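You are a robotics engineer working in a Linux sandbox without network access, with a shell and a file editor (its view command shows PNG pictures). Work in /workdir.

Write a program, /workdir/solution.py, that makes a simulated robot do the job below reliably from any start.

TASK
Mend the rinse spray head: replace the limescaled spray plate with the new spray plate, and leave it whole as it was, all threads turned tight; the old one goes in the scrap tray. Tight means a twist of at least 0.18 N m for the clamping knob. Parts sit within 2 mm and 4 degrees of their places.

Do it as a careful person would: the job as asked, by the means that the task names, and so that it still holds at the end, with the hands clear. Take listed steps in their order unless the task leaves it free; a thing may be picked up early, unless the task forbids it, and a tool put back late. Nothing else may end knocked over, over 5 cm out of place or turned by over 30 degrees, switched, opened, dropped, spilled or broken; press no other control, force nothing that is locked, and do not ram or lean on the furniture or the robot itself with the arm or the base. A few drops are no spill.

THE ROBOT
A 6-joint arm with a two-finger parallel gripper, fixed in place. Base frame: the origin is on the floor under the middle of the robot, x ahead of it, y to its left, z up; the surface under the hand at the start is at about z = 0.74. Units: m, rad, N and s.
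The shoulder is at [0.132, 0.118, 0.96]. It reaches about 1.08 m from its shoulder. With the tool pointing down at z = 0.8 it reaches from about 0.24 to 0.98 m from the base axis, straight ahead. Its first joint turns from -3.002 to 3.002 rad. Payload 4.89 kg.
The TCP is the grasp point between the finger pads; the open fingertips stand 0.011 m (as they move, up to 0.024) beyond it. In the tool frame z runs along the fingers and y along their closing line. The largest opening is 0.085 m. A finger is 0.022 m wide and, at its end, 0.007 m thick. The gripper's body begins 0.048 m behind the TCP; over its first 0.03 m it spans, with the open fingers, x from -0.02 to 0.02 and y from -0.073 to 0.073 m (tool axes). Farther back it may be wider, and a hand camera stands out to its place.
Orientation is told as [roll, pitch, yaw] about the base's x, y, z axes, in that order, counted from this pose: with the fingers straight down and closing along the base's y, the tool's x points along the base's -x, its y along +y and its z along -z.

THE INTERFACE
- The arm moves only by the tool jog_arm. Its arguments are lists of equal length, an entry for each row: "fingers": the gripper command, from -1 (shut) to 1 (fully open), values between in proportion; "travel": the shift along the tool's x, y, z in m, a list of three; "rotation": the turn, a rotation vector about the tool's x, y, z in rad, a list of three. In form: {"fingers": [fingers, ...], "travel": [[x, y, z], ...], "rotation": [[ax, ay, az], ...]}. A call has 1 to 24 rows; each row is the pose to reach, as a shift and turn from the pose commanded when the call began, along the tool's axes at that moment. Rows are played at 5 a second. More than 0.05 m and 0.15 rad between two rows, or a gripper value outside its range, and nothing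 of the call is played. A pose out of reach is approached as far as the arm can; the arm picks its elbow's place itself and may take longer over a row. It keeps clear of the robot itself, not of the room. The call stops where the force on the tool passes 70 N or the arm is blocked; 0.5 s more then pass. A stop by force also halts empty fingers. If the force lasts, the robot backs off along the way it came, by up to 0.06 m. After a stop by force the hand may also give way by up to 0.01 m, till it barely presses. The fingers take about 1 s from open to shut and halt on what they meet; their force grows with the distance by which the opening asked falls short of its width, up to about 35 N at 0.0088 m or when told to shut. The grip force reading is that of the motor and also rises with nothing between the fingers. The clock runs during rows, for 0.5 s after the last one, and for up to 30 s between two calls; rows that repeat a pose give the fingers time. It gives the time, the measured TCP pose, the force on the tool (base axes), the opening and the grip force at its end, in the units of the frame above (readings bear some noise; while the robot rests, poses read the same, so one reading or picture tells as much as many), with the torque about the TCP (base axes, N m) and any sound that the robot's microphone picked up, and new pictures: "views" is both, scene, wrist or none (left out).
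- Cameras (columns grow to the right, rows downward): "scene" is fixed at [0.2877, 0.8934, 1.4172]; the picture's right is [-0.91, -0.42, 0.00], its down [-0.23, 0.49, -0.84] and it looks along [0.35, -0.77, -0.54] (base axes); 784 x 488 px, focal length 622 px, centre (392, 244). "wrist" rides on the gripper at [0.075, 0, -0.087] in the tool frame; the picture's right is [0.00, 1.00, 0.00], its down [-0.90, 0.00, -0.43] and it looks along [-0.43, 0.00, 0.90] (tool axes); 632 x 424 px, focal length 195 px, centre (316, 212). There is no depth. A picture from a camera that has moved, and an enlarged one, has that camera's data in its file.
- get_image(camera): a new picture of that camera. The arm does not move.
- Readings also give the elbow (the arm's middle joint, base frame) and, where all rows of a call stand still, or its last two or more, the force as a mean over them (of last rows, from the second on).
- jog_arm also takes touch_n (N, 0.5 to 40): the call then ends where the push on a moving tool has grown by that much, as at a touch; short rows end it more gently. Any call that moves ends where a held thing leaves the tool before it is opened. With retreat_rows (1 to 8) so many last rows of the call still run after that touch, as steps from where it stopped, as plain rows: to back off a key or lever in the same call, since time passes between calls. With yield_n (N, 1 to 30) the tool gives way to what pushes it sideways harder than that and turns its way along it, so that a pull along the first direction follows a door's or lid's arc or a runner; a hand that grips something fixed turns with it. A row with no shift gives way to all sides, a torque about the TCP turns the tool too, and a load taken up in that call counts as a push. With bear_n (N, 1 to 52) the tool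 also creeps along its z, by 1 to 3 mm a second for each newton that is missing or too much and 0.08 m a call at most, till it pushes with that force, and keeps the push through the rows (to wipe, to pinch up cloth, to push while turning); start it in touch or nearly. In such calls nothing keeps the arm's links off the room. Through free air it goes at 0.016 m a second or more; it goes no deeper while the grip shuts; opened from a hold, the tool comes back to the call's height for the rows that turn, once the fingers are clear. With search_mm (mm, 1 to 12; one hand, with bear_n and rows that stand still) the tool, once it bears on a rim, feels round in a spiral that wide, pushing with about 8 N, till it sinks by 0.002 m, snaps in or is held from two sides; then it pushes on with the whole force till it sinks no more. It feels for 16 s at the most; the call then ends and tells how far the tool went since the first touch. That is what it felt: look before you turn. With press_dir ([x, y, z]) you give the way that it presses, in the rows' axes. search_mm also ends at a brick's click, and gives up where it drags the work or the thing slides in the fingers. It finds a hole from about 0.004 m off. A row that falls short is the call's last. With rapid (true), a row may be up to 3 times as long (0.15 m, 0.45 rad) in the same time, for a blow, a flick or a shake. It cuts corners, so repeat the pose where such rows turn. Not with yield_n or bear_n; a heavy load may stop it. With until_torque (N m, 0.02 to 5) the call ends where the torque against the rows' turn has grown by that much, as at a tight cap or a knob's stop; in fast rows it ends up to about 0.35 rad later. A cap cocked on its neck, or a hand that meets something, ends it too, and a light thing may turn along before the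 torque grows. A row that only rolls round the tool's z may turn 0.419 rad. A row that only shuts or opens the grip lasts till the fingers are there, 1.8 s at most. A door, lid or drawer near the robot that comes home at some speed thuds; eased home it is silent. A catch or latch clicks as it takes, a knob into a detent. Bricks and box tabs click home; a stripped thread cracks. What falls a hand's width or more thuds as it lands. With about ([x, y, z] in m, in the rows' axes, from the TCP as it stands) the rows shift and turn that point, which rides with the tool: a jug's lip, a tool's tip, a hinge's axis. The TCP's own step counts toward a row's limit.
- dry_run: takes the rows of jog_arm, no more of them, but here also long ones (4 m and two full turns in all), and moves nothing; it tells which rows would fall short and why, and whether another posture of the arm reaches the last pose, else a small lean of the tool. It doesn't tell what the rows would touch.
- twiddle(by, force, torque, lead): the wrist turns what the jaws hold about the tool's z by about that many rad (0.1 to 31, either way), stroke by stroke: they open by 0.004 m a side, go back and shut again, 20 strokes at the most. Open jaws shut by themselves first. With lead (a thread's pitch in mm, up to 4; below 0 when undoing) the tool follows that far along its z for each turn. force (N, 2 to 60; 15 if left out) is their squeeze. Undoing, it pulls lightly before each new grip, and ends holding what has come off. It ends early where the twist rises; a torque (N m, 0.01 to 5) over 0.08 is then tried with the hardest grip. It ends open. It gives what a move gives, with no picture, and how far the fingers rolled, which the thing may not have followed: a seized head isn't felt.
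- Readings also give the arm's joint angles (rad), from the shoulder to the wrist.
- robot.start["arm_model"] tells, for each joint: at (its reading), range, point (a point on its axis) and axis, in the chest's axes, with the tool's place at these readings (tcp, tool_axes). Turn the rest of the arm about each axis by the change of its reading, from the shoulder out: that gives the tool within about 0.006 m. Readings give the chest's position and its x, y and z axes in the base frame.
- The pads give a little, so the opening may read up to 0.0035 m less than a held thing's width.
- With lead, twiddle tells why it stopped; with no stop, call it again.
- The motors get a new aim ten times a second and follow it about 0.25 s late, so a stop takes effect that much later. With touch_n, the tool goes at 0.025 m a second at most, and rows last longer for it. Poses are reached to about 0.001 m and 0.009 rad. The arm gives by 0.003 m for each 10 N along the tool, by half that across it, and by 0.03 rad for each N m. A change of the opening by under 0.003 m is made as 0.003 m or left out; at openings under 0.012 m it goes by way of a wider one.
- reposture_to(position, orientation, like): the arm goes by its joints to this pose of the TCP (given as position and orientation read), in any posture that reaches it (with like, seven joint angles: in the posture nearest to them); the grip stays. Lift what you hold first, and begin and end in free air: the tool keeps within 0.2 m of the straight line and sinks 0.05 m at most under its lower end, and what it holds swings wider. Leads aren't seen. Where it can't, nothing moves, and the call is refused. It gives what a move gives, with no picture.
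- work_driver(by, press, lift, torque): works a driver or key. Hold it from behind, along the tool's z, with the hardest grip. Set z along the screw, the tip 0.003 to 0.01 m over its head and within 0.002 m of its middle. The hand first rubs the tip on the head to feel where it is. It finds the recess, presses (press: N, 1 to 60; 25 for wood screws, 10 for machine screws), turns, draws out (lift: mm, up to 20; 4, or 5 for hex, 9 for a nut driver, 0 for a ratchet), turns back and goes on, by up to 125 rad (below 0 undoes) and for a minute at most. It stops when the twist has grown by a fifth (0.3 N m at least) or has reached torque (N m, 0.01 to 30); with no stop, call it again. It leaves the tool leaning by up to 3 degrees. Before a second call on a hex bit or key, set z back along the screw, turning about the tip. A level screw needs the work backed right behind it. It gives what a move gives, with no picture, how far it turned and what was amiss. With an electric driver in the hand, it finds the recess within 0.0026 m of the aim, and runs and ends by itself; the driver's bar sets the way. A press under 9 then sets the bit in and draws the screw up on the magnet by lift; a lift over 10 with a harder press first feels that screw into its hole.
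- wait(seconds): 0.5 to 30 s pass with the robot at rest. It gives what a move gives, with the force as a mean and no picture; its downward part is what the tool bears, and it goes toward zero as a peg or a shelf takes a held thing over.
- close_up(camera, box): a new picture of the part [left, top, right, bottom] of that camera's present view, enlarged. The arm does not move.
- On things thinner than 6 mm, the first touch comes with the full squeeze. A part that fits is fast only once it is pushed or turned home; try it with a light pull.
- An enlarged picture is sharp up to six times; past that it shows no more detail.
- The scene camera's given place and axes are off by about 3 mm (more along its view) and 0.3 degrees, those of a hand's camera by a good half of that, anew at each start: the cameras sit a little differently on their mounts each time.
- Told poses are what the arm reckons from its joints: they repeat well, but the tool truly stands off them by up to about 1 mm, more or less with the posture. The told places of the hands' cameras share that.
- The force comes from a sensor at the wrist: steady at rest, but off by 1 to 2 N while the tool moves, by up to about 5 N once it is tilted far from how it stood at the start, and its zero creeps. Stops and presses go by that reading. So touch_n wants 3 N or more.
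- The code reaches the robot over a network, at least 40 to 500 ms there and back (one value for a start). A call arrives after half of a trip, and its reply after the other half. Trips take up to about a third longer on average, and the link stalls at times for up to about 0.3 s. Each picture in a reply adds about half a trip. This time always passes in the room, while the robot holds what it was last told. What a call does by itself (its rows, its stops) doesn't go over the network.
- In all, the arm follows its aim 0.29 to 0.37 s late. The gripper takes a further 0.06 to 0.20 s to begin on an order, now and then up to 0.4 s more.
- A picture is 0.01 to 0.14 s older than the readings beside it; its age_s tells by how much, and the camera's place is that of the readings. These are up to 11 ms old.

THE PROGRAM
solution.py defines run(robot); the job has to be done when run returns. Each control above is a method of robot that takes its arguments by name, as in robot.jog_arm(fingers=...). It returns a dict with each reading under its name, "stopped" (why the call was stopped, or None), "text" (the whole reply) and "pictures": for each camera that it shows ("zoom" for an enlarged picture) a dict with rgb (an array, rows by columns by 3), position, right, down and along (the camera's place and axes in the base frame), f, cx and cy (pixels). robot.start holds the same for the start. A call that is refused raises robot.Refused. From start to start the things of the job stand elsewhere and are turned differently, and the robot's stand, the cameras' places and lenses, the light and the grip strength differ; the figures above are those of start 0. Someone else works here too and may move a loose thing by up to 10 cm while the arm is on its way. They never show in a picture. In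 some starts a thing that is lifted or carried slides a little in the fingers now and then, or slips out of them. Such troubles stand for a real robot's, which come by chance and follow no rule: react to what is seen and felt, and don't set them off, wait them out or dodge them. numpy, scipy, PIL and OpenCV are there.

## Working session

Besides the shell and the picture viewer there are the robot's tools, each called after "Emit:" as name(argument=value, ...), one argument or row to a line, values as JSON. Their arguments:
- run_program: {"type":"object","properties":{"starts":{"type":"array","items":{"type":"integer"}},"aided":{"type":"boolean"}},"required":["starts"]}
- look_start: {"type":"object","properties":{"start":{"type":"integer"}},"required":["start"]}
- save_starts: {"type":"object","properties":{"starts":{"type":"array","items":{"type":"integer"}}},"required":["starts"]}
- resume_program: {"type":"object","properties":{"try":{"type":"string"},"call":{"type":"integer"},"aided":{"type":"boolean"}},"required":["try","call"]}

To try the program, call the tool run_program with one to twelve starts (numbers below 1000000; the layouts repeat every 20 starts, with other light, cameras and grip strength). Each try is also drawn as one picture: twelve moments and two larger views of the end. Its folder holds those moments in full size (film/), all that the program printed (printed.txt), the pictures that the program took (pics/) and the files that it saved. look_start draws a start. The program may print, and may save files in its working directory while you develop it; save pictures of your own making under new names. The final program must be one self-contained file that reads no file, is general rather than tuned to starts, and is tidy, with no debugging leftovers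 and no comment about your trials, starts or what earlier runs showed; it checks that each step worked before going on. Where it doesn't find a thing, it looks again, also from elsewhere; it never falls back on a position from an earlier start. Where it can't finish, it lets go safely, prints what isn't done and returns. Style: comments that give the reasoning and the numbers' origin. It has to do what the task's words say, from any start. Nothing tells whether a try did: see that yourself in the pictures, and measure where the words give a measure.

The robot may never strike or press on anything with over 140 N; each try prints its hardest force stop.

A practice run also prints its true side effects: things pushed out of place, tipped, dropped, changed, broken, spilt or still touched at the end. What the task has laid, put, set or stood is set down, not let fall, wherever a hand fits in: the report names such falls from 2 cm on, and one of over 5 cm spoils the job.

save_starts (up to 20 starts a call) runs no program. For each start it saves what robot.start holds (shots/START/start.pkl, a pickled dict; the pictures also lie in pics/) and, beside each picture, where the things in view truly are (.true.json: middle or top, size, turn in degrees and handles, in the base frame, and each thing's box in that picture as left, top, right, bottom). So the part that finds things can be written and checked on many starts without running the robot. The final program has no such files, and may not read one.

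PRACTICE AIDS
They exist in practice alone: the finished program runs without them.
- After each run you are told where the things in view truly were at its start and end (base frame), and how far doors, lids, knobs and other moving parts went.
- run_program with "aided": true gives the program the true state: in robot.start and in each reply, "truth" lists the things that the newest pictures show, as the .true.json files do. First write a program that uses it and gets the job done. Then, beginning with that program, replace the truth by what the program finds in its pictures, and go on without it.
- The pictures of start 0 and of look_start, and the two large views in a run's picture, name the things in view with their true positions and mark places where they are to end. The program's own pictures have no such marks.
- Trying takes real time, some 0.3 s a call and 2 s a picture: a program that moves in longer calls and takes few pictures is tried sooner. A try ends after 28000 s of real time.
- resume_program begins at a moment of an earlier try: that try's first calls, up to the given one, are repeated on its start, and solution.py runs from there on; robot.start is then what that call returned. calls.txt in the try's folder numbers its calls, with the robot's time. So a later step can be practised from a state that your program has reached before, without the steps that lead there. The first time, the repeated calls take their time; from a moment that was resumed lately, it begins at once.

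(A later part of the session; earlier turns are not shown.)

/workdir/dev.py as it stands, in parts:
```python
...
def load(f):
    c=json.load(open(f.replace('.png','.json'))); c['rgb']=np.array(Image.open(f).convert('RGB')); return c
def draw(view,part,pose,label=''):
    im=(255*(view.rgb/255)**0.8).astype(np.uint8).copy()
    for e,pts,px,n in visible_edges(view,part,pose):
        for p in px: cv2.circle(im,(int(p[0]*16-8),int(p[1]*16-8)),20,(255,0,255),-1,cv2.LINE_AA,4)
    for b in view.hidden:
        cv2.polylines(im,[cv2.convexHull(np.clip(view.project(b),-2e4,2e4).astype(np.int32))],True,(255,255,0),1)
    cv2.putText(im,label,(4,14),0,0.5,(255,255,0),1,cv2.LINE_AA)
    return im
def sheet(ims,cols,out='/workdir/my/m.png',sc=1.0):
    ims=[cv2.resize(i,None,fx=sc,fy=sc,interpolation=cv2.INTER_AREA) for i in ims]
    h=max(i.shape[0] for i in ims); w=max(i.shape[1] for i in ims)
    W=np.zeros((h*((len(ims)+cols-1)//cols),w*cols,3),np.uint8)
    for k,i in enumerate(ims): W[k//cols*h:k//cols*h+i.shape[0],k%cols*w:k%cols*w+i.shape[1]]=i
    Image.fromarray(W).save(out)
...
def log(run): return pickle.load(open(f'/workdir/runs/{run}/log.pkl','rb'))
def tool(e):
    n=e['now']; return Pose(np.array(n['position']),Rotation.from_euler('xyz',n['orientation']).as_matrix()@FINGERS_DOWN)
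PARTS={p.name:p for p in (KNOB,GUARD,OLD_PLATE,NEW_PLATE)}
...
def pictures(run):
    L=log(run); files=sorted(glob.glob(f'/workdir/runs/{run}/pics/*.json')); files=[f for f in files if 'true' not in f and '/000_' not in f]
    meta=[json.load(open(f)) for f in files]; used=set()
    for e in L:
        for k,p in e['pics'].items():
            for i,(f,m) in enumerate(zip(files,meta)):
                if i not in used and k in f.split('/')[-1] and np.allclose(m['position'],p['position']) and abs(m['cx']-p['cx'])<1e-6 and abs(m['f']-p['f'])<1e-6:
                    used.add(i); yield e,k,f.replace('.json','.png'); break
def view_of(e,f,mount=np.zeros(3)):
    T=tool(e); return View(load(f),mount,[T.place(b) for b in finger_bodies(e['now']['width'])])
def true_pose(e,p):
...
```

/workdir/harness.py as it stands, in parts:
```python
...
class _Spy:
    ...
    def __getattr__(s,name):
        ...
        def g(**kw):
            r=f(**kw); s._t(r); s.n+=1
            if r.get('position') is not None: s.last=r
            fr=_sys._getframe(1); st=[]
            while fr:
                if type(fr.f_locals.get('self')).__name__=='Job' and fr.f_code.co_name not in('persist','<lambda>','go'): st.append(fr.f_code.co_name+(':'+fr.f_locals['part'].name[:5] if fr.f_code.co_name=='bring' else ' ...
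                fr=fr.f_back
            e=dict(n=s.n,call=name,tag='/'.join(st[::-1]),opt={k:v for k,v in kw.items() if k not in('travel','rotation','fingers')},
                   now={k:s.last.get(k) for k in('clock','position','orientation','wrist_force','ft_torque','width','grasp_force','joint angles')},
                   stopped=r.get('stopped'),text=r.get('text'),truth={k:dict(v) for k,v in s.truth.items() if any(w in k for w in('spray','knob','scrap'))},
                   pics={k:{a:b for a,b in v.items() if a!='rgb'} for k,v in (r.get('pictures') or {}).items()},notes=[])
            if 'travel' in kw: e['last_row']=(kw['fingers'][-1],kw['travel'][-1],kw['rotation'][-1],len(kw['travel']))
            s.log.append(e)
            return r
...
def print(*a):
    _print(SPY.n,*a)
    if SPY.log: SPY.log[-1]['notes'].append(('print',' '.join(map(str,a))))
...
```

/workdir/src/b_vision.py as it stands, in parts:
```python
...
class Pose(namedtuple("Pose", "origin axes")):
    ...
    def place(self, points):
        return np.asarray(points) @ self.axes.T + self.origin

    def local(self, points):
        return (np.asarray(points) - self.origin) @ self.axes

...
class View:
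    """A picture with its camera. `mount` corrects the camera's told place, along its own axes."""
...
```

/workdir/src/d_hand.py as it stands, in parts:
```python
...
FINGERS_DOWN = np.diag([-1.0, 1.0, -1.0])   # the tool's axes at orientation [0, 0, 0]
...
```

Emit:
run_program(
  starts=[1,2,3,4,5,7,8,9,10,11,12,13],
  aided=true,
)

```text
start 1: the program ran to its end; ended at 452 s after 253 calls; force stops 0; side effects: none; picture: runs/010_start1/film.png
truly, at the start (base frame, m): new spray plate middle [0.506, -0.573, 0.748], turned 77.0 degrees; spray guard middle [0.395, -0.595, 0.866], turned -90.0 degrees; clamping knob middle [0.395, -0.595, 0.887], turned -90.0 degrees; limescaled spray plate middle [0.395, -0.595, 0.863], turned -90.0 degrees; scrap tray top [0.47, -0.434, 0.744], turned -88.0 degrees
truly, at the end (base frame, m): new spray plate middle [0.395, -0.595, 0.863], turned 30.0 degrees; spray guard middle [0.395, -0.595, 0.866], turned -91.0 degrees; clamping knob middle [0.395, -0.595, 0.887], turned -44.0 degrees; limescaled spray plate middle [0.47, -0.434, 0.752], turned -83.0 degrees; scrap tray top [0.47, -0.434, 0.744], turned -88.0 degrees; spray head leaflet middle [0.714, -0.595, 0.873], turned -90.0 degrees; scrap tray middle [0.47, -0.434, 0.752], turned -88.0 degrees
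250 The spray head is mended.

start 2: the program ran to its end; ended at 458 s after 251 calls; force stops 0; side effects: none; picture: runs/010_start2/film.png
truly, at the start (base frame, m): new spray plate middle [0.68, 0.308, 0.748], turned 26.0 degrees; spray guard middle [0.545, 0.305, 0.866], turned -90.0 degrees; clamping knob middle [0.545, 0.305, 0.887], turned -90.0 degrees; limescaled spray plate middle [0.545, 0.305, 0.863], turned -90.0 degrees; scrap tray top [0.637, 0.431, 0.744], turned -95.0 degrees; pan support middle [0.695, -0.12, 0.771], turned -110.0 degrees; small burner cap middle [0.528, -0.21, 0.747], turned -90.0 degrees
truly, at the end (base frame, m): new spray plate middle [0.545, 0.305, 0.863], turned 29.0 degrees; spray guard middle [0.545, 0.305, 0.866], turned -90.0 degrees; clamping knob middle [0.545, 0.305, 0.887], turned -20.0 degrees; limescaled spray plate middle [0.638, 0.433, 0.752], turned -50.0 degrees; scrap tray top [0.637, 0.431, 0.744], turned -95.0 degrees; scrap tray middle [0.637, 0.431, 0.752], turned -95.0 degrees; spray head leaflet middle [0.88, 0.306, 0.873], turned -90.0 degrees
248 The spray head is mended.

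start 3: the program ran to its end; ended at 319 s after 176 calls; force stops 0; side effects: spray plate old was dropped, not set down; picture: runs/010_start3/film.png
truly, at the start (base frame, m): new spray plate middle [0.236, -0.723, 0.748], turned -61.0 degrees; spray guard middle [0.405, -0.595, 0.866], turned 180.0 degrees; clamping knob middle [0.405, -0.595, 0.887], turned 180.0 degrees; limescaled spray plate middle [0.405, -0.595, 0.863], turned 180.0 degrees; scrap tray top [0.369, -0.723, 0.744], turned 67.0 degrees
truly, at the end (base frame, m): new spray plate middle [0.236, -0.723, 0.748], turned -61.0 degrees; spray guard middle [0.525, -0.645, 0.753], turned -173.0 degrees; clamping knob middle [0.286, -0.545, 0.748], turned 75.0 degrees; limescaled spray plate middle [0.337, -0.693, 0.755], turned 109.0 degrees; scrap tray top [0.369, -0.721, 0.744], turned 67.0 degrees; scrap tray middle [0.369, -0.721, 0.752], turned 67.0 degrees; spray head leaflet middle [0.405, -0.914, 0.873], turned 180.0 degrees
120 Trying again: the limescaled spray plate has slipped out of the fingers.
173 Stopped: the limescaled spray plate was not found. Not done: lay the limescaled plate in the scrap tray; fit the new spray plate; put the spray guard back; screw the clamping knob tight; check the scrap tray.

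start 4: the program ran to its end; ended at 461 s after 262 calls; force stops 0; side effects: none; picture: runs/010_start4/film.png
truly, at the start (base frame, m): new spray plate middle [0.636, -0.644, 0.748], turned 31.0 degrees; spray guard middle [0.495, -0.595, 0.866], turned -90.0 degrees; clamping knob middle [0.495, -0.595, 0.887], turned -90.0 degrees; limescaled spray plate middle [0.495, -0.595, 0.863], turned -90.0 degrees; scrap tray top [0.526, -0.471, 0.744], turned -96.0 degrees
truly, at the end (base frame, m): new spray plate middle [0.496, -0.595, 0.863], turned 30.0 degrees; spray guard middle [0.495, -0.595, 0.866], turned -90.0 degrees; clamping knob middle [0.495, -0.595, 0.887], turned -13.0 degrees; limescaled spray plate middle [0.527, -0.471, 0.752], turned -91.0 degrees; scrap tray top [0.526, -0.471, 0.744], turned -96.0 degrees; scrap tray middle [0.526, -0.471, 0.752], turned -96.0 degrees; spray head leaflet middle [0.819, -0.592, 0.873], turned -91.0 degrees
259 The spray head is mended.

start 5: the program ran to its end; ended at 464 s after 254 calls; force stops 0; side effects: none; picture: runs/010_start5/film.png
truly, at the start (base frame, m): new spray plate middle [0.545, 0.059, 0.748], turned -174.0 degrees; spray guard middle [0.595, 0.155, 0.866], turned -90.0 degrees; clamping knob middle [0.595, 0.155, 0.887], turned -90.0 degrees; limescaled spray plate middle [0.595, 0.155, 0.863], turned -90.0 degrees; scrap tray top [0.728, 0.135, 0.744], turned -68.0 degrees; small burner cap middle [0.578, -0.36, 0.747], turned -90.0 degrees; pan support middle [0.745, -0.27, 0.771], turned -110.0 degrees
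truly, at the end (base frame, m): new spray plate middle [0.595, 0.155, 0.863], turned -90.0 degrees; spray guard middle [0.595, 0.155, 0.866], turned -90.0 degrees; clamping knob middle [0.595, 0.155, 0.887], turned -80.0 degrees; limescaled spray plate middle [0.729, 0.135, 0.752], turned -147.0 degrees; scrap tray top [0.728, 0.135, 0.744], turned -68.0 degrees; spray head leaflet middle [0.943, 0.159, 0.873], turned -90.0 degrees; scrap tray middle [0.728, 0.135, 0.752], turned -68.0 degrees
251 The spray head is mended.

start 7: the program ran to its end; ended at 472 s after 252 calls; force stops 0; side effects: none; picture: runs/010_start7/film.png
truly, at the start (base frame, m): new spray plate middle [0.552, 0.091, 0.748], turned -128.0 degrees; spray guard middle [0.545, 0.205, 0.866], turned -90.0 degrees; clamping knob middle [0.545, 0.205, 0.887], turned -90.0 degrees; limescaled spray plate middle [0.545, 0.205, 0.863], turned -90.0 degrees; scrap tray top [0.662, 0.251, 0.744], turned -78.0 degrees; small burner cap middle [0.528, -0.31, 0.747], turned -90.0 degrees; large burner head middle [0.528, -0.4, 0.753], turned -20.0 degrees; pan support middle [0.695, -0.22, 0.771], turned -110.0 degrees
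truly, at the end (base frame, m): new spray plate middle [0.545, 0.205, 0.863], turned -90.0 degrees; spray guard middle [0.544, 0.205, 0.866], turned -91.0 degrees; clamping knob middle [0.545, 0.205, 0.887], turned -88.0 degrees; limescaled spray plate middle [0.661, 0.25, 0.752], turned -34.0 degrees; scrap tray top [0.662, 0.251, 0.744], turned -78.0 degrees; spray head leaflet middle [0.864, 0.205, 0.873], turned -90.0 degrees; scrap tray middle [0.662, 0.251, 0.752], turned -78.0 degrees
249 The spray head is mended.

start 8: the program ran to its end; ended at 493 s after 260 calls; force stops 0; side effects: none; picture: runs/010_start8/film.png
truly, at the start (base frame, m): new spray plate middle [0.715, 0.294, 0.748], turned 5.0 degrees; spray guard middle [0.545, 0.305, 0.866], turned -90.0 degrees; clamping knob middle [0.545, 0.305, 0.887], turned -90.0 degrees; limescaled spray plate middle [0.545, 0.305, 0.863], turned -90.0 degrees; scrap tray top [0.589, 0.423, 0.744], turned -98.0 degrees
truly, at the end (base frame, m): new spray plate middle [0.545, 0.305, 0.863], turned 90.0 degrees; spray guard middle [0.545, 0.305, 0.866], turned -90.0 degrees; clamping knob middle [0.545, 0.305, 0.887], turned -42.0 degrees; limescaled spray plate middle [0.589, 0.423, 0.752], turned -5.0 degrees; scrap tray top [0.589, 0.423, 0.744], turned -98.0 degrees; scrap tray middle [0.589, 0.423, 0.752], turned -98.0 degrees; spray head leaflet middle [0.864, 0.305, 0.873], turned -90.0 degrees
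141 Trying again: the new spray plate is no longer where it was seen.
257 The spray head is mended.

start 9: the program ran to its end; ended at 441 s after 247 calls; force stops 0; side effects: none; picture: runs/010_start9/film.png
truly, at the start (base frame, m): new spray plate middle [0.574, 0.09, 0.748], turned -104.0 degrees; spray guard middle [0.545, 0.205, 0.866], turned -90.0 degrees; clamping knob middle [0.545, 0.205, 0.887], turned -90.0 degrees; limescaled spray plate middle [0.545, 0.205, 0.863], turned -90.0 degrees; scrap tray top [0.636, 0.339, 0.744], turned -83.0 degrees; pan support middle [0.695, -0.22, 0.771], turned -110.0 degrees; small burner cap middle [0.528, -0.31, 0.747], turned -90.0 degrees
truly, at the end (base frame, m): new spray plate middle [0.545, 0.205, 0.863], turned -30.0 degrees; spray guard middle [0.545, 0.205, 0.866], turned -90.0 degrees; clamping knob middle [0.545, 0.205, 0.887], turned -37.0 degrees; limescaled spray plate middle [0.636, 0.34, 0.752], turned -22.0 degrees; scrap tray top [0.636, 0.339, 0.744], turned -83.0 degrees; spray head leaflet middle [0.866, 0.202, 0.873], turned -90.0 degrees; scrap tray middle [0.636, 0.339, 0.752], turned -83.0 degrees
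244 The spray head is mended.

start 10: the program ran to its end; ended at 476 s after 273 calls; force stops 0; side effects: none; picture: runs/010_start10/film.png
truly, at the start (base frame, m): new spray plate middle [0.728, 0.349, 0.748], turned 9.0 degrees; spray guard middle [0.595, 0.355, 0.866], turned -90.0 degrees; clamping knob middle [0.595, 0.355, 0.887], turned -90.0 degrees; limescaled spray plate middle [0.595, 0.355, 0.863], turned -90.0 degrees; scrap tray top [0.628, 0.477, 0.744], turned -95.0 degrees; scrap tray middle [0.628, 0.477, 0.752], turned -95.0 degrees
truly, at the end (base frame, m): new spray plate middle [0.595, 0.356, 0.863], turned -30.0 degrees; spray guard middle [0.595, 0.355, 0.866], turned -90.0 degrees; clamping knob middle [0.595, 0.355, 0.887], turned -73.0 degrees; limescaled spray plate middle [0.628, 0.477, 0.752], turned -4.0 degrees; scrap tray top [0.628, 0.477, 0.744], turned -95.0 degrees; scrap tray middle [0.628, 0.477, 0.752], turned -95.0 degrees; spray head leaflet middle [0.914, 0.355, 0.873], turned -90.0 degrees
120 Trying again: the limescaled spray plate has slipped out of the fingers.
270 The spray head is mended.

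start 11: the program ran to its end; ended at 527 s after 266 calls; force stops 0; side effects: none; picture: runs/010_start11/film.png
truly, at the start (base frame, m): new spray plate middle [0.636, 0.134, 0.748], turned 158.0 degrees; spray guard middle [0.545, 0.205, 0.866], turned -90.0 degrees; clamping knob middle [0.545, 0.205, 0.887], turned -90.0 degrees; limescaled spray plate middle [0.545, 0.205, 0.863], turned -90.0 degrees; scrap tray top [0.645, 0.341, 0.744], turned -94.0 degrees; pan support middle [0.695, -0.22, 0.771], turned -110.0 degrees
truly, at the end (base frame, m): new spray plate middle [0.545, 0.204, 0.863], turned 150.0 degrees; spray guard middle [0.545, 0.204, 0.866], turned -90.0 degrees; clamping knob middle [0.545, 0.205, 0.887], turned -159.0 degrees; limescaled spray plate middle [0.645, 0.342, 0.752], turned -34.0 degrees; scrap tray top [0.645, 0.341, 0.744], turned -94.0 degrees; spray head leaflet middle [0.861, 0.205, 0.873], turned -88.0 degrees; scrap tray middle [0.645, 0.341, 0.752], turned -94.0 degrees
263 The spray head is mended.

start 12: the program ran to its end; ended at 452 s after 252 calls; force stops 0; side effects: none; picture: runs/010_start12/film.png
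truly, at the start (base frame, m): new spray plate middle [0.718, 0.224, 0.748], turned -156.0 degrees; spray guard middle [0.595, 0.255, 0.866], turned -90.0 degrees; clamping knob middle [0.595, 0.255, 0.887], turned -90.0 degrees; limescaled spray plate middle [0.595, 0.255, 0.863], turned -90.0 degrees; scrap tray top [0.612, 0.398, 0.744], turned -95.0 degrees; small burner cap middle [0.578, -0.26, 0.747], turned -90.0 degrees; pan support middle [0.745, -0.17, 0.771], turned -110.0 degrees
truly, at the end (base frame, m): new spray plate middle [0.595, 0.255, 0.863], turned -150.0 degrees; spray guard middle [0.595, 0.255, 0.866], turned -90.0 degrees; clamping knob middle [0.595, 0.255, 0.887], turned -23.0 degrees; limescaled spray plate middle [0.612, 0.397, 0.752], turned -44.0 degrees; scrap tray top [0.612, 0.398, 0.744], turned -95.0 degrees; scrap tray middle [0.612, 0.398, 0.752], turned -95.0 degrees; spray head leaflet middle [0.954, 0.255, 0.873], turned -89.0 degrees
249 The spray head is mended.

start 13: the program ran to its end; ended at 468 s after 249 calls; force stops 0; side effects: none; picture: runs/010_start13/film.png
truly, at the start (base frame, m): new spray plate middle [0.651, 0.168, 0.748], turned 0.0 degrees; spray guard middle [0.545, 0.155, 0.866], turned -90.0 degrees; clamping knob middle [0.545, 0.155, 0.887], turned -90.0 degrees; limescaled spray plate middle [0.545, 0.155, 0.863], turned -90.0 degrees; scrap tray top [0.571, 0.298, 0.744], turned -83.0 degrees; scrap tray middle [0.571, 0.298, 0.752], turned -83.0 degrees
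truly, at the end (base frame, m): new spray plate middle [0.545, 0.155, 0.863], turned -30.0 degrees; spray guard middle [0.545, 0.155, 0.866], turned -90.0 degrees; clamping knob middle [0.545, 0.155, 0.887], turned -85.0 degrees; limescaled spray plate middle [0.572, 0.298, 0.752], turned -144.0 degrees; scrap tray top [0.571, 0.298, 0.744], turned -83.0 degrees; scrap tray middle [0.571, 0.298, 0.752], turned -83.0 degrees; spray head leaflet middle [0.864, 0.155, 0.873], turned -90.0 degrees
246 The spray head is mended.
```

```bash
cd /workdir; python rep.py e $(ls runs | grep 010_) | cut -c1-260; python rep.py f 010_start3 | tail -22; cat > pics.py <<'E'
from dev import *
import sys
run=sys.argv[1]; ns=[int(x) for x in sys.argv[4:]]; ims=[]
for e,k,f in pictures(run):
    if e['n'] in ns:
        N=[x for x in e['notes'] if x[0]=='fit']
        if N:
            n=N[-1]; c=load(f); ims.append(draw(view_of(e,f,np.array(n[9])),PARTS[n[1]],Pose(np.array(n[2]),np.array(n[3])),f"{e['n']} q={n[4]:.2f}"))
        else:
            im=load(f)['rgb'].copy(); cv2.putText(im,str(e['n']),(4,14),0,0.5,(255,255,0),1); ims.append(im)
sheet(ims,int(sys.argv[2]),sc=float(sys.argv[3]))
E
python - <<'E'
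s=open('/workdir/dev.py').read()
s=s.replace("T=tool(e); return View(load(f),mount,","T=tool(e); return View({**load(f),'position':T.place(lens_of(f))},mount,")
s+='''
import functools
@functools.lru_cache(None)
def _lens(d):
    c=json.load(open(d+'/000_wrist.json')); L=pickle.load(open(d+'/../log.pkl','rb'))
    for e in L:
        if 'start' in e: return Pose(np.array(e['start'][0]),Rotation.from_euler('xyz',e['start'][1]).as_matrix()@FINGERS_DOWN).local(c['position'])
    return np.array([0.075,0,-0.087])
def lens_of(f): return _lens(f.rsplit('/',1)[0])
'''
open('/workdir/dev.py','w').write(s)
s=open('/workdir/harness.py').read()
s=s.replace("            s.log.append(e)","            if s.n==1: e['start']=(s.start['position'],s.start['orientation'])\n            s.log.append(e)")
open('/workdir/harness.py','w').write(s)
E
python rep.py c 010_start3 117 132 | cut -c1-220; python pics.py 010_start3 3 1 $(seq 114 134)
```

```text
010_start1

010_start10
79 jog_arm bring:clamp/park/set_down/carry_to/travel t=164.8 clamping k [0.594, 0.356, 0.914]->[0.643, 0.241, 0.917] rel [-0.  0. 19.]->[-1. -1. 16.] tilt 0->0 w=0.0269 
010_start11
83 jog_arm bring:clamp/take/unscrew/grip_knob t=187.0 clamping k [0.545, 0.204, 0.896]->[0.545, 0.205, 0.893] rel [-0. -0. 20.]->[-2. -3. 23.] tilt 0->0 w=0.04 
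010_start12

010_start13

010_start2

010_start3
120 jog_arm bring:limes/scrap/set_down/carry_to t=226.6 limescaled [0.369, -0.723, 0.913]->[0.336, -0.691, 0.755] rel [-0. -0. 23.]->[-3. 45. 80.] tilt 0->145 w=0.0 stopped in row 6: the held thing left the tool; the commanded pose is 
010_start4
71 jog_arm bring:clamp/take/unscrew/grip_knob t=148.0 clamping k [0.496, -0.594, 0.896]->[0.495, -0.595, 0.893] rel [-1. -1. 19.]->[ 1.  1. 23.] tilt 0->0 w=0.0403 
010_start5
71 jog_arm bring:clamp/take/unscrew/grip_knob t=153.0 clamping k [0.595, 0.154, 0.896]->[0.595, 0.155, 0.893] rel [ 0.  0. 19.]->[-1. -2. 22.] tilt 0->0 w=0.0405 
010_start7
71 jog_arm bring:clamp/take/unscrew/grip_knob t=154.7 clamping k [0.544, 0.206, 0.896]->[0.545, 0.205, 0.893] rel [-0. -1. 18.]->[ 1.  0. 22.] tilt 0->0 w=0.0405 
010_start8
141 close_up bring:new s/take/pick/measure t=262.6 new spray  [0.715, 0.294, 0.748]->[0.695, 0.304, 0.748] rel [ 1. -0. 62.]->[18. 14. 62.] tilt 0->0 w=0.0408 
142 jog_arm recover t=265.1 new spray  [0.695, 0.304, 0.748]->[0.66, 0.32, 0.748] rel [18. 14. 62.]->[48. 38. 62.] tilt 0->0 w=0.056 
010_start9

18 prepare/measure_head spray gu q=0.97 err [ 0.1 -0.2  0.2] tilt 0.1/0 spin 0 inhand [ 1.1  1.7 71.9]
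18 prepare/measure_head spray gu q=0.94 err [-0.  -0.1  0.2] tilt 0.1/0 spin -0 inhand [ 1.   1.8 71.9]
18 prepare/measure_head spray gu q=0.95 err [-0.1  0.   0.2] tilt 0.1/0 spin 0 inhand [ 1.   1.9 71.9]
72 park/set_down/measure_grip clamping q=0.88 err [-0.9 -0.4  0.8] tilt 1.0/0 spin 0 inhand [-1.2 -0.1 27.7]
76 park/set_down/measure_grip clamping q=0.93 err [-0.3  0.5 -0.4] tilt 1.1/0 spin 0 inhand [-0.4 -0.4 27.2]
82 park/set_down/measure clamping q=0.81 err [ 0.4 -0.3 -0.3] tilt 0.0/0 spin 0 inhand [  0.2   0.2 189.9]
85 find/inspect/measure spray gu q=0.91 err [-0.   0.4  0.2] tilt 0.0/0 spin 0 inhand [-0.9 -0.1 77.2]
88 take/pick/measure spray gu q=0.91 err [ 0.2  0.1 -0. ] tilt 0.4/0 spin -0 inhand [-0.4 -0.4 65.9]
93 park/set_down/measure_grip spray gu q=0.90 err [ 0.4  0.1 -0.2] tilt 0.3/0 spin -1 inhand [ 0.1  0.1 26.6]
97 park/set_down/measure_grip spray gu q=0.90 err [-0.1  0.4  0.3] tilt 0.4/0 spin -0 inhand [-0.2  0.2 26.6]
103 park/set_down/measure spray gu q=0.95 err [ 0.1 -0.3  0.4] tilt 0.0/0 spin 0 inhand [ -0.8  -0.2 190.3]
106 find/inspect/measure limescal q=0.96 err [ 0.7 -0.3 -0.3] tilt 0.1/0 spin 0 inhand [ 1.   0.1 74.8]
109 take/pick/measure limescal q=0.96 err [ 0.4  0.2 -0.1] tilt 0.5/0 spin 0 inhand [-0.1  0.8 71. ]
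117 scrap/set_down/measure_grip limescal q=1.00 err [ 1.   0.1 -1.1] tilt 0.1/0 spin 0 inhand [ 0.2  0.  30.4]
   >> 120 Trying again: the limescaled spray plate has slipped out of the fingers.
132 find/inspect/measure limescal q=0.28 err [-1.6 -4.1  7.3] tilt 0.1/143 spin 0 inhand [ -9.   -3.1 190.5]
135 find/inspect/measure limescal q=0.16 err [  60.3   96.3 -108. ] tilt 0.0/143 spin 0 inhand [-9.7  0.7 74.6]
144 find/inspect/measure limescal q=0.23 err [-5.2  3.2  7.2] tilt 0.0/143 spin 0 inhand [  1.4   0.4 190.2]
153 find/inspect/measure limescal q=0.17 err [-1.7 -5.1  7.2] tilt 0.0/143 spin 0 inhand [-13.5  -2.6 189.7]
163 find/inspect/measure limescal q=0.18 err [-1.7 -5.3  7.2] tilt 0.0/143 spin 0 inhand [ -5.1  -8.2 190.6]
173 find/inspect/measure limescal q=0.21 err [-4.5 -3.3  7.2] tilt 0.0/143 spin 0 inhand [  2.9   9.  190.6]
   >> 173 Stopped: the limescaled spray plate was not found. Not done: lay the limescaled plate in the scrap tray; fit the new spray plate; put the spray guard back; screw the clamping knob tight; check the scrap tray.
117 close set_down/measure_grip 218.1 [0.3828, -0.8103, 0.9995] [0.3, -0.1, -0.2] 0.01 0.0168 j7 -0.007   
118 jog_a carry_to/travel 223.2 [0.3688, -0.7228, 1.0] [0.5, -0.5, -0.3] 0.0 0.0168 j7 -2.197   
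119 jog_a carry_to/travel 224.8 [0.369, -0.7231, 0.9362] [0.5, -0.1, -0.1] 0.01 0.0168 j7 -2.199   
120 jog_a set_down/carry_to 226.6 [0.3686, -0.7227, 0.835] [0.7, -0.5, 0.3] 0.01 0.0 j7 -2.199  stopped in row 6: the held thing left the tool; the commanded pose is now the measured one 
121 jog_a recover 228.4 [0.3686, -0.7226, 0.8345] [0.7, -0.3, 0.6] 0.01 0.0329 j7 -2.199   
122 jog_a recover 230.2 [0.3686, -0.7225, 0.9297] [0.4, -0.5, 0.0] -0.01 0.0329 j7 -2.199   
123 jog_a camera_to/travel 231.8 [0.3686, -0.7226, 1.0694] [0.3, -0.3, 0.2] 0.0 0.0329 j7 -2.199   
124 jog_a camera_to/travel 237.0 [0.3645, -0.6604, 1.0697] [0.6, -0.9, 0.2] 0.0 0.0329 j7 0.688   
125 jog_a camera_to/travel 238.0 [0.3635, -0.6584, 1.0697] [0.5, -0.5, 0.2] -0.01 0.0329 j7 0.817   
126 get_i survey/look_around 238.0 [0.3635, -0.6584, 1.0697] [0.5, -0.5, 0.2] -0.01 0.0329 j7 0.817   
127 jog_a camera_to/travel 241.8 [0.476, -0.6198, 1.0699] [0.0, -0.5, 0.5] 0.0 0.0329 j7 -0.815   
128 get_i survey/look_around 241.8 [0.476, -0.6198, 1.0699] [0.0, -0.5, 0.5] 0.0 0.0329 j7 -0.815   
129 jog_a inspect/travel 245.6 [0.335, -0.6999, 1.0694] [0.7, -0.1, 0.1] 0.0 0.04 j7 -2.601   
130 jog_a inspect/travel 247.2 [0.335, -0.7005, 0.9302] [0.5, -0.4, 0.4] 0.02 0.04 j7 -2.599   
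131 get_i inspect/look_around 247.2 [0.335, -0.7005, 0.9302] [0.5, -0.4, 0.4] 0.02 0.04 j7 -2.599   
132 close inspect/measure 247.2 [0.335, -0.7005, 0.9302] [0.5, -0.4, 0.4] 0.02 0.04 j7 -2.599   
```

View /workdir/my/m.png

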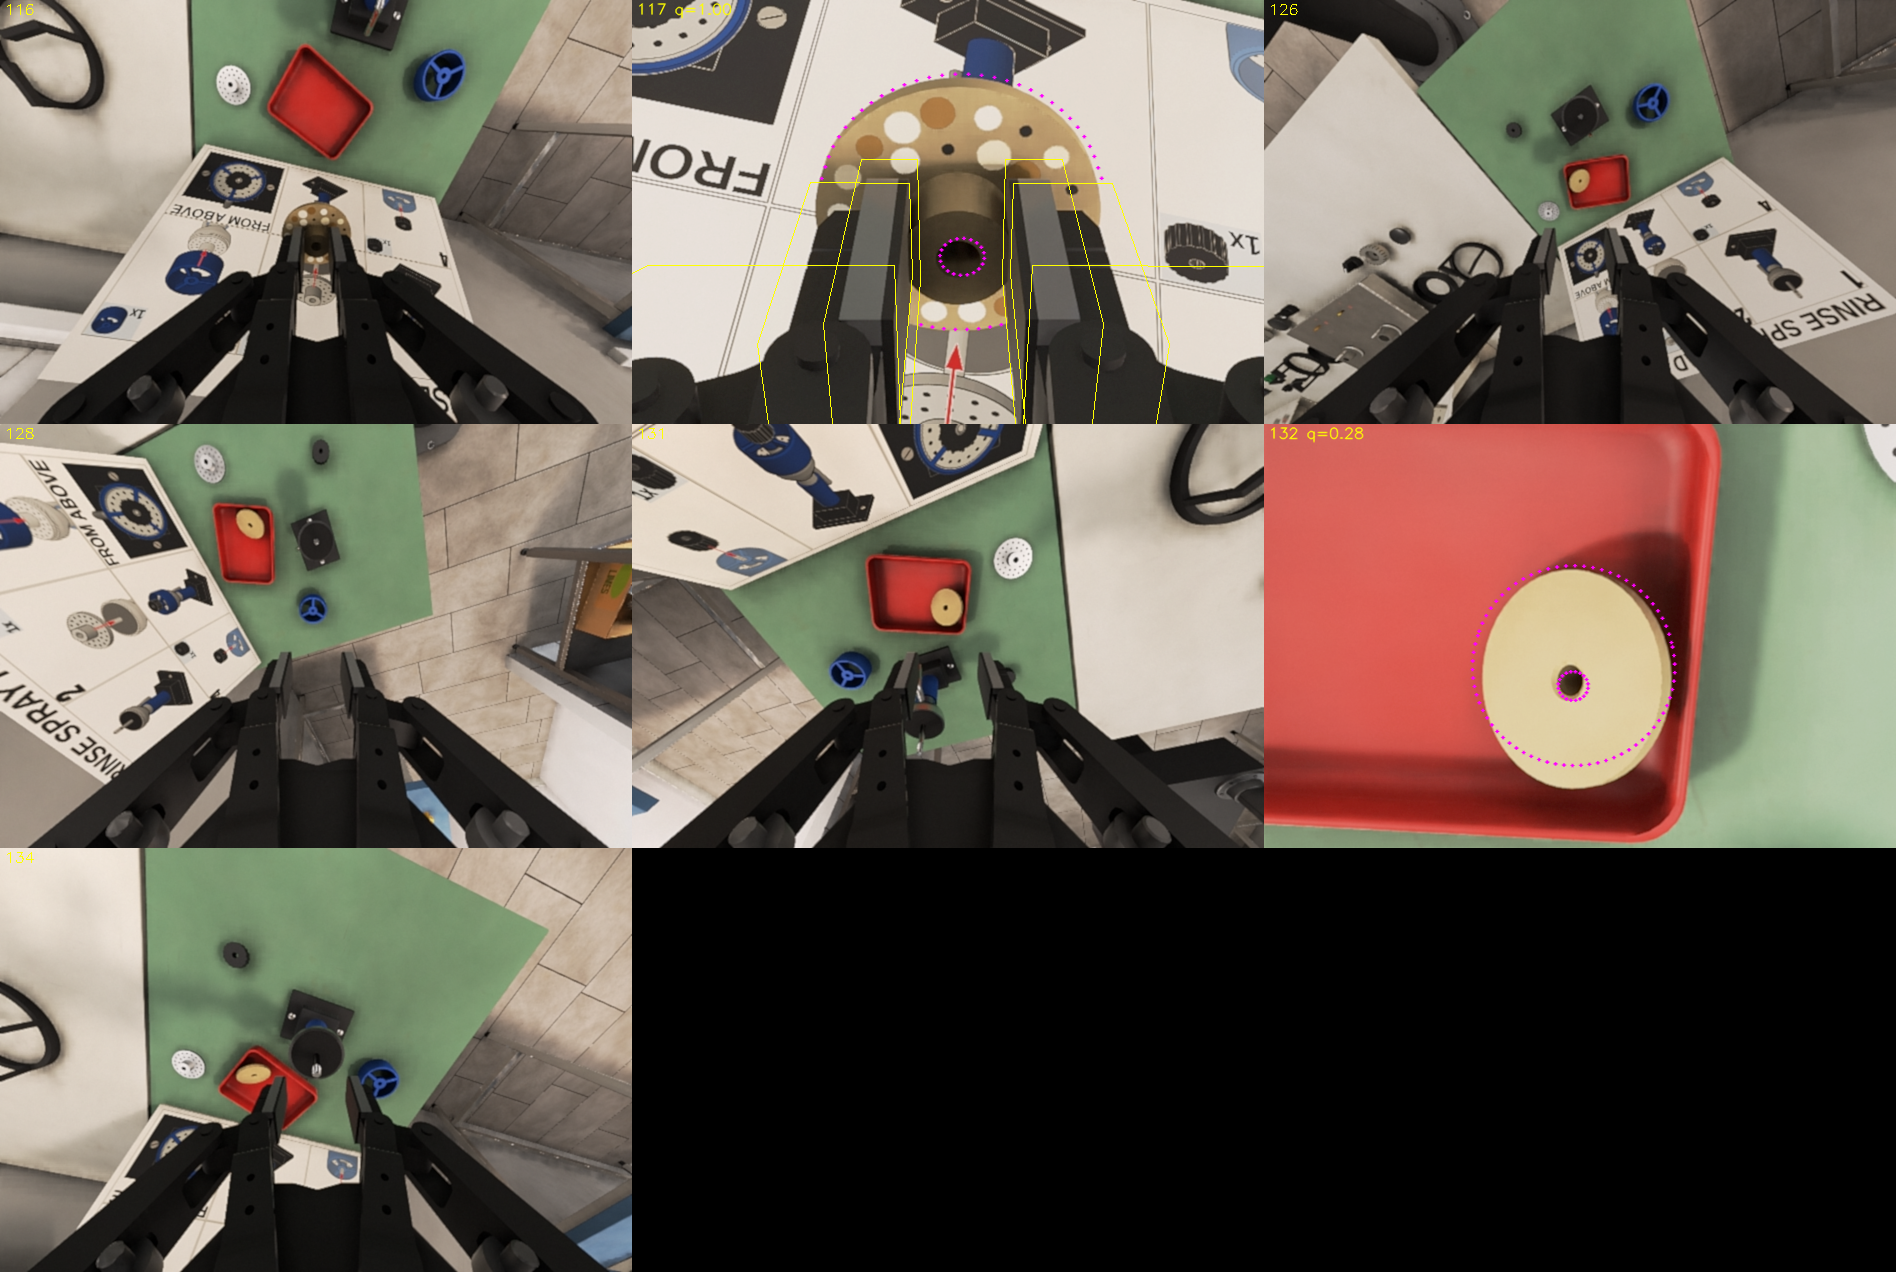

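```bash
cd /workdir && python rep.py c 010_start10 110 122 | cut -c1-200; python rep.py f 010_start10 | grep -A3 ">> 120"; python rep.py c 009_start6 96 102 | cut -c1-200;  python rep.py c 009_start6 138 141 | cut -c1-200; python rep.py c 010_start4 62 80 | cut -c1-170; python - <<'E'
exec(open('/workdir/dev.py').read())
print(log('010_start3')[119]['text'])
for r in sorted(glob.glob('runs/010_*')):
    L=log(r[5:]); 
    print(r,[e['now']['ft_torque'][2] for e in L if e['tag'].endswith('tighten') and e['last_row'][2][2]>0.05],L[-20]['now']['grasp_force'], 'search',[(e['tag'][:11]) for e in L if 'search_mm' in e['opt']], 'pulls',sum(e['tag'].endswith('unscrew/knob_is_free') for e in L))
E
```

```text
110 close set_down/measure 205.3 [0.475, 0.405, 0.9296] [0.4, -0.1, 0.2] -0.01 0.0792 j7 -0.002   
111 jog_a inspect/travel 207.6 [0.5945, 0.3558, 0.9295] [-0.9, 0.3, 0.6] 0.0 0.0405 j7 -0.005   
112 get_i inspect/look_around 207.6 [0.5945, 0.3558, 0.9295] [-0.9, 0.3, 0.6] 0.0 0.0405 j7 -0.005   
113 close inspect/measure 207.6 [0.5945, 0.3558, 0.9295] [-0.9, 0.3, 0.6] 0.0 0.0405 j7 -0.005   
114 jog_a pick/travel 209.4 [0.5945, 0.3559, 0.9297] [-0.6, 0.3, 0.5] 0.0 0.0405 j7 -0.005   
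115 jog_a take/pick 210.3 [0.5945, 0.3559, 0.9259] [-0.1, -0.7, 0.8] 0.01 0.0405 j7 -0.005   
116 close pick/measure 210.3 [0.5945, 0.3559, 0.9259] [-0.1, -0.7, 0.8] 0.01 0.0405 j7 -0.005   
117 jog_a take/pick 211.6 [0.5945, 0.3558, 0.916] [0.1, -0.9, 0.8] 0.01 0.0405 j7 -0.005   
118 jog_a take/pick 214.5 [0.5946, 0.3557, 0.8856] [-0.1, -0.4, 1.3] 0.01 0.0405 j7 -0.005 {'touch_n': 4}  
119 jog_a take/pick 216.3 [0.5946, 0.3556, 0.8856] [-0.3, -0.9, 1.6] 0.0 0.0168 j7 0.003   
120 jog_a hold/withdraw 218.2 [0.5945, 0.355, 0.9091] [0.6, -0.5, 0.4] -0.02 0.0056 j7 0.003 {'touch_n': 15} stopped in row 7: the held thing left the tool; the commanded pose is now the measured one 
121 jog_a recover 219.8 [0.5945, 0.355, 0.9091] [-0.3, -0.3, 0.1] 0.0 0.0332 j7 0.003   
122 jog_a recover 220.9 [0.5948, 0.3552, 0.9297] [0.1, -0.6, 0.2] -0.01 0.0332 j7 0.003   
   >> 120 Trying again: the limescaled spray plate has slipped out of the fingers.
131 find/inspect/measure limescal q=0.96 err [ 0.5 -0.   0.2] tilt 0.0/0 spin 0 inhand [ 0.2 -0.6 74.8]
134 take/pick/measure limescal q=0.95 err [0.7 0.  0.1] tilt 0.3/0 spin 0 inhand [ 0.1 -0.5 70.7]
142 scrap/set_down/measure_grip limescal q=0.97 err [ 0.1  0.3 -0.5] tilt 0.3/0 spin 0 inhand [ 0.2  0.  30.2]
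96 jog_a take/pick 208.5 [0.4157, -0.4946, 0.9083] [0.2, 0.1, 0.1] 0.01 0.0808 j7 0.0   
97 jog_a take/pick 211.6 [0.4168, -0.4943, 0.8777] [0.4, 0.1, 0.3] 0.0 0.0808 j7 0.002 {'touch_n': 4}  
98 jog_a take/pick 213.6 [0.4168, -0.4942, 0.8779] [0.1, 0.2, 0.4] 0.01 0.0585 j7 0.002   
99 jog_a hold/withdraw 216.8 [0.4168, -0.4944, 0.9306] [0.1, 0.1, -0.4] 0.0 0.0585 j7 0.002 {'touch_n': 15}  
100 close set_down/measure_grip 216.8 [0.4168, -0.4944, 0.9306] [0.1, 0.1, -0.4] 0.0 0.0585 j7 0.002   
101 jog_a carry_to/travel 220.5 [0.2964, -0.4446, 0.9301] [0.3, -0.1, 0.2] -0.01 0.014 j7 -0.003  stopped in row 7: the held thing left the tool; the commanded pose is now the measured one ['heard: th
102 jog_a recover 222.4 [0.2965, -0.4447, 0.9301] [0.1, 0.0, 0.6] -0.01 0.0328 j7 -0.002   
138 jog_a take/pick 281.8 [0.4166, -0.4945, 0.8849] [-0.4, -0.1, 0.6] -0.01 0.04 j7 0.0 {'touch_n': 4}  
139 jog_a take/pick 283.7 [0.4166, -0.4945, 0.8849] [-0.4, -0.1, 0.7] 0.0 0.0168 j7 -0.002   
140 jog_a hold/withdraw 286.1 [0.4164, -0.4943, 0.9131] [-2.6, 5.2, 9.9] -0.01 0.0 j7 -0.002 {'touch_n': 15} stopped in row 8: the held thing left the tool; the commanded pose is now the measured one 
141 jog_a recover 288.4 [0.4165, -0.4943, 0.9132] [0.0, 0.0, 0.5] -0.02 0.0328 j7 -0.002   
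62 jog_a unscrew/grip_knob 128.8 [0.4952, -0.5953, 0.9105] [-2.2, -1.7, 0.5] 0.0 0.0279 j7 2.796   
63 jog_a take/unscrew 132.3 [0.4948, -0.5956, 0.9115] [-4.7, 0.1, 2.4] -0.04 0.0279 j7 -2.801   
64 jog_a unscrew/knob_is_free 133.6 [0.4948, -0.5955, 0.9115] [-3.1, -2.6, -0.2] -0.02 0.0279 j7 -2.808 {'touch_n': 4} stopped in row 3: the force on the tool changed by 
65 jog_a unscrew/grip_knob 135.1 [0.4957, -0.5947, 0.9114] [-0.3, 0.1, -0.3] -0.01 0.0397 j7 -2.8   
66 jog_a unscrew/grip_knob 138.7 [0.496, -0.5948, 0.9112] [-0.6, 0.1, 0.2] -0.01 0.0397 j7 2.803   
67 jog_a unscrew/grip_knob 139.6 [0.4965, -0.5942, 0.9114] [-0.7, 0.0, 0.0] -0.01 0.0397 j7 2.801   
68 jog_a unscrew/grip_knob 141.1 [0.4953, -0.5954, 0.9116] [-2.8, -3.1, 0.7] 0.02 0.0275 j7 2.8   
69 jog_a take/unscrew 144.8 [0.4952, -0.5954, 0.9125] [-2.8, -2.3, 1.6] -0.02 0.0273 j7 -2.801   
70 jog_a unscrew/knob_is_free 146.5 [0.4954, -0.5952, 0.9146] [-2.4, -2.5, -1.3] -0.01 0.0273 j7 -2.803 {'touch_n': 4}  
71 jog_a unscrew/grip_knob 148.0 [0.4959, -0.5943, 0.9157] [-0.6, -0.2, -0.2] -0.02 0.0403 j7 -2.801   
72 jog_a unscrew/grip_knob 151.6 [0.4959, -0.5943, 0.9156] [0.0, 0.4, -0.1] -0.02 0.0403 j7 2.805   
73 jog_a unscrew/grip_knob 152.5 [0.4962, -0.5943, 0.9125] [-0.1, 0.1, 0.3] -0.01 0.0403 j7 2.801   
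74 jog_a unscrew/grip_knob 154.2 [0.4955, -0.5951, 0.9126] [-2.0, -1.8, 0.4] -0.01 0.0275 j7 2.801   
75 jog_a take/unscrew 157.9 [0.4951, -0.5953, 0.9126] [-2.3, -2.1, 0.0] 0.0 0.0275 j7 -2.8   
76 jog_a unscrew/knob_is_free 159.6 [0.4961, -0.5941, 0.9169] [-0.7, -0.7, -0.1] -0.03 0.0275 j7 -2.798 {'touch_n': 4}  
77 jog_a hold/withdraw 161.1 [0.4956, -0.5949, 0.9334] [-0.1, 0.3, -0.1] -0.02 0.0275 j7 -2.798 {'touch_n': 15}  
78 close set_down/measure_grip 161.1 [0.4956, -0.5949, 0.9334] [-0.1, 0.3, -0.1] -0.02 0.0275 j7 -2.798   
79 jog_a carry_to/travel 165.9 [0.5447, -0.7142, 0.9337] [-0.4, 0.0, -0.4] -0.01 0.0275 j7 -0.602   
80 jog_a set_down/carry_to 167.8 [0.5441, -0.7152, 0.8277] [-0.3, -0.3, -0.2] 0.01 0.0275 j7 -0.595   
clock: 226.6
position: [0.3686, -0.7227, 0.835]
orientation: [0.004, 0.003, 0.862]
wrist_force: [0.7, -0.5, 0.3]
ft_torque: [0.06, 0.08, 0.01]
width: 0.0
grasp_force: 27.9
joint angles: [-1.337, 0.848, 0.0, 1.154, 2.0, 1.576, -2.199]
elbow: [0.141, -0.3081, 1.2411]
joints allow a turn about the tool's z of: [5.236, -0.873]
chest position: [-0.0, 0.0001, 0.9598]
chest axes: [[1.0, 0.0, 0.0], [0.0, 1.0, -0.0001], [0.0, 0.0001, 1.0]]
stopped in row 6: the held thing left the tool; the commanded pose is now the measured one
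runs/010_start1 [0.05, 0.06, 0.11, 0.1, 0.14, 0.17, 0.14, 0.14, 0.24, 0.18, 0.33, 0.25, 0.4] 43.2 search [] pulls 7
runs/010_start10 [0.12, 0.12, 0.15, 0.17, 0.14, 0.13, 0.28, 0.32] 37.8 search ['bring:new s'] pulls 8
runs/010_start11 [0.12, 0.07, 0.14, 0.14, 0.2, 0.2, 0.25, 0.28, 0.33] 40.0 search [] pulls 10
runs/010_start12 [0.1, 0.12, 0.1, 0.11, 0.15, 0.16, 0.16, 0.17, 0.19, 0.2, 0.11, 0.24, 0.29, 0.35] 36.3 search [] pulls 7
runs/010_start13 [0.26, 0.28, 0.3] 29.5 search [] pulls 8
runs/010_start2 [0.08, 0.09, 0.11, 0.14, 0.17, 0.19, 0.15, 0.22, 0.31, 0.25] 30.1 search [] pulls 7
runs/010_start3 [] 0.1 search [] pulls 7
runs/010_start4 [0.07, 0.08, 0.09, 0.08, 0.12, 0.15, 0.13, 0.2, 0.24, 0.22, 0.19, 0.16, 0.17, 0.26, 0.33] 39.8 search ['bring:clamp'] pulls 8
runs/010_start5 [0.13, 0.15, 0.11, 0.18, 0.12, 0.2, 0.24, 0.25, 0.33, 0.32] 30.9 search [] pulls 8
runs/010_start7 [0.1, 0.1, 0.14, 0.11, 0.18, 0.22, 0.22, 0.28, 0.3] 34.2 search [] pulls 8
runs/010_start8 [0.17, 0.21, 0.22, 0.27, 0.29, 0.26, 0.34] 0.0 search [] pulls 7
runs/010_start9 [0.06, 0.1, 0.13, 0.13, 0.13, 0.21, 0.24, 0.27, 0.29] 36.5 search [] pulls 7
```

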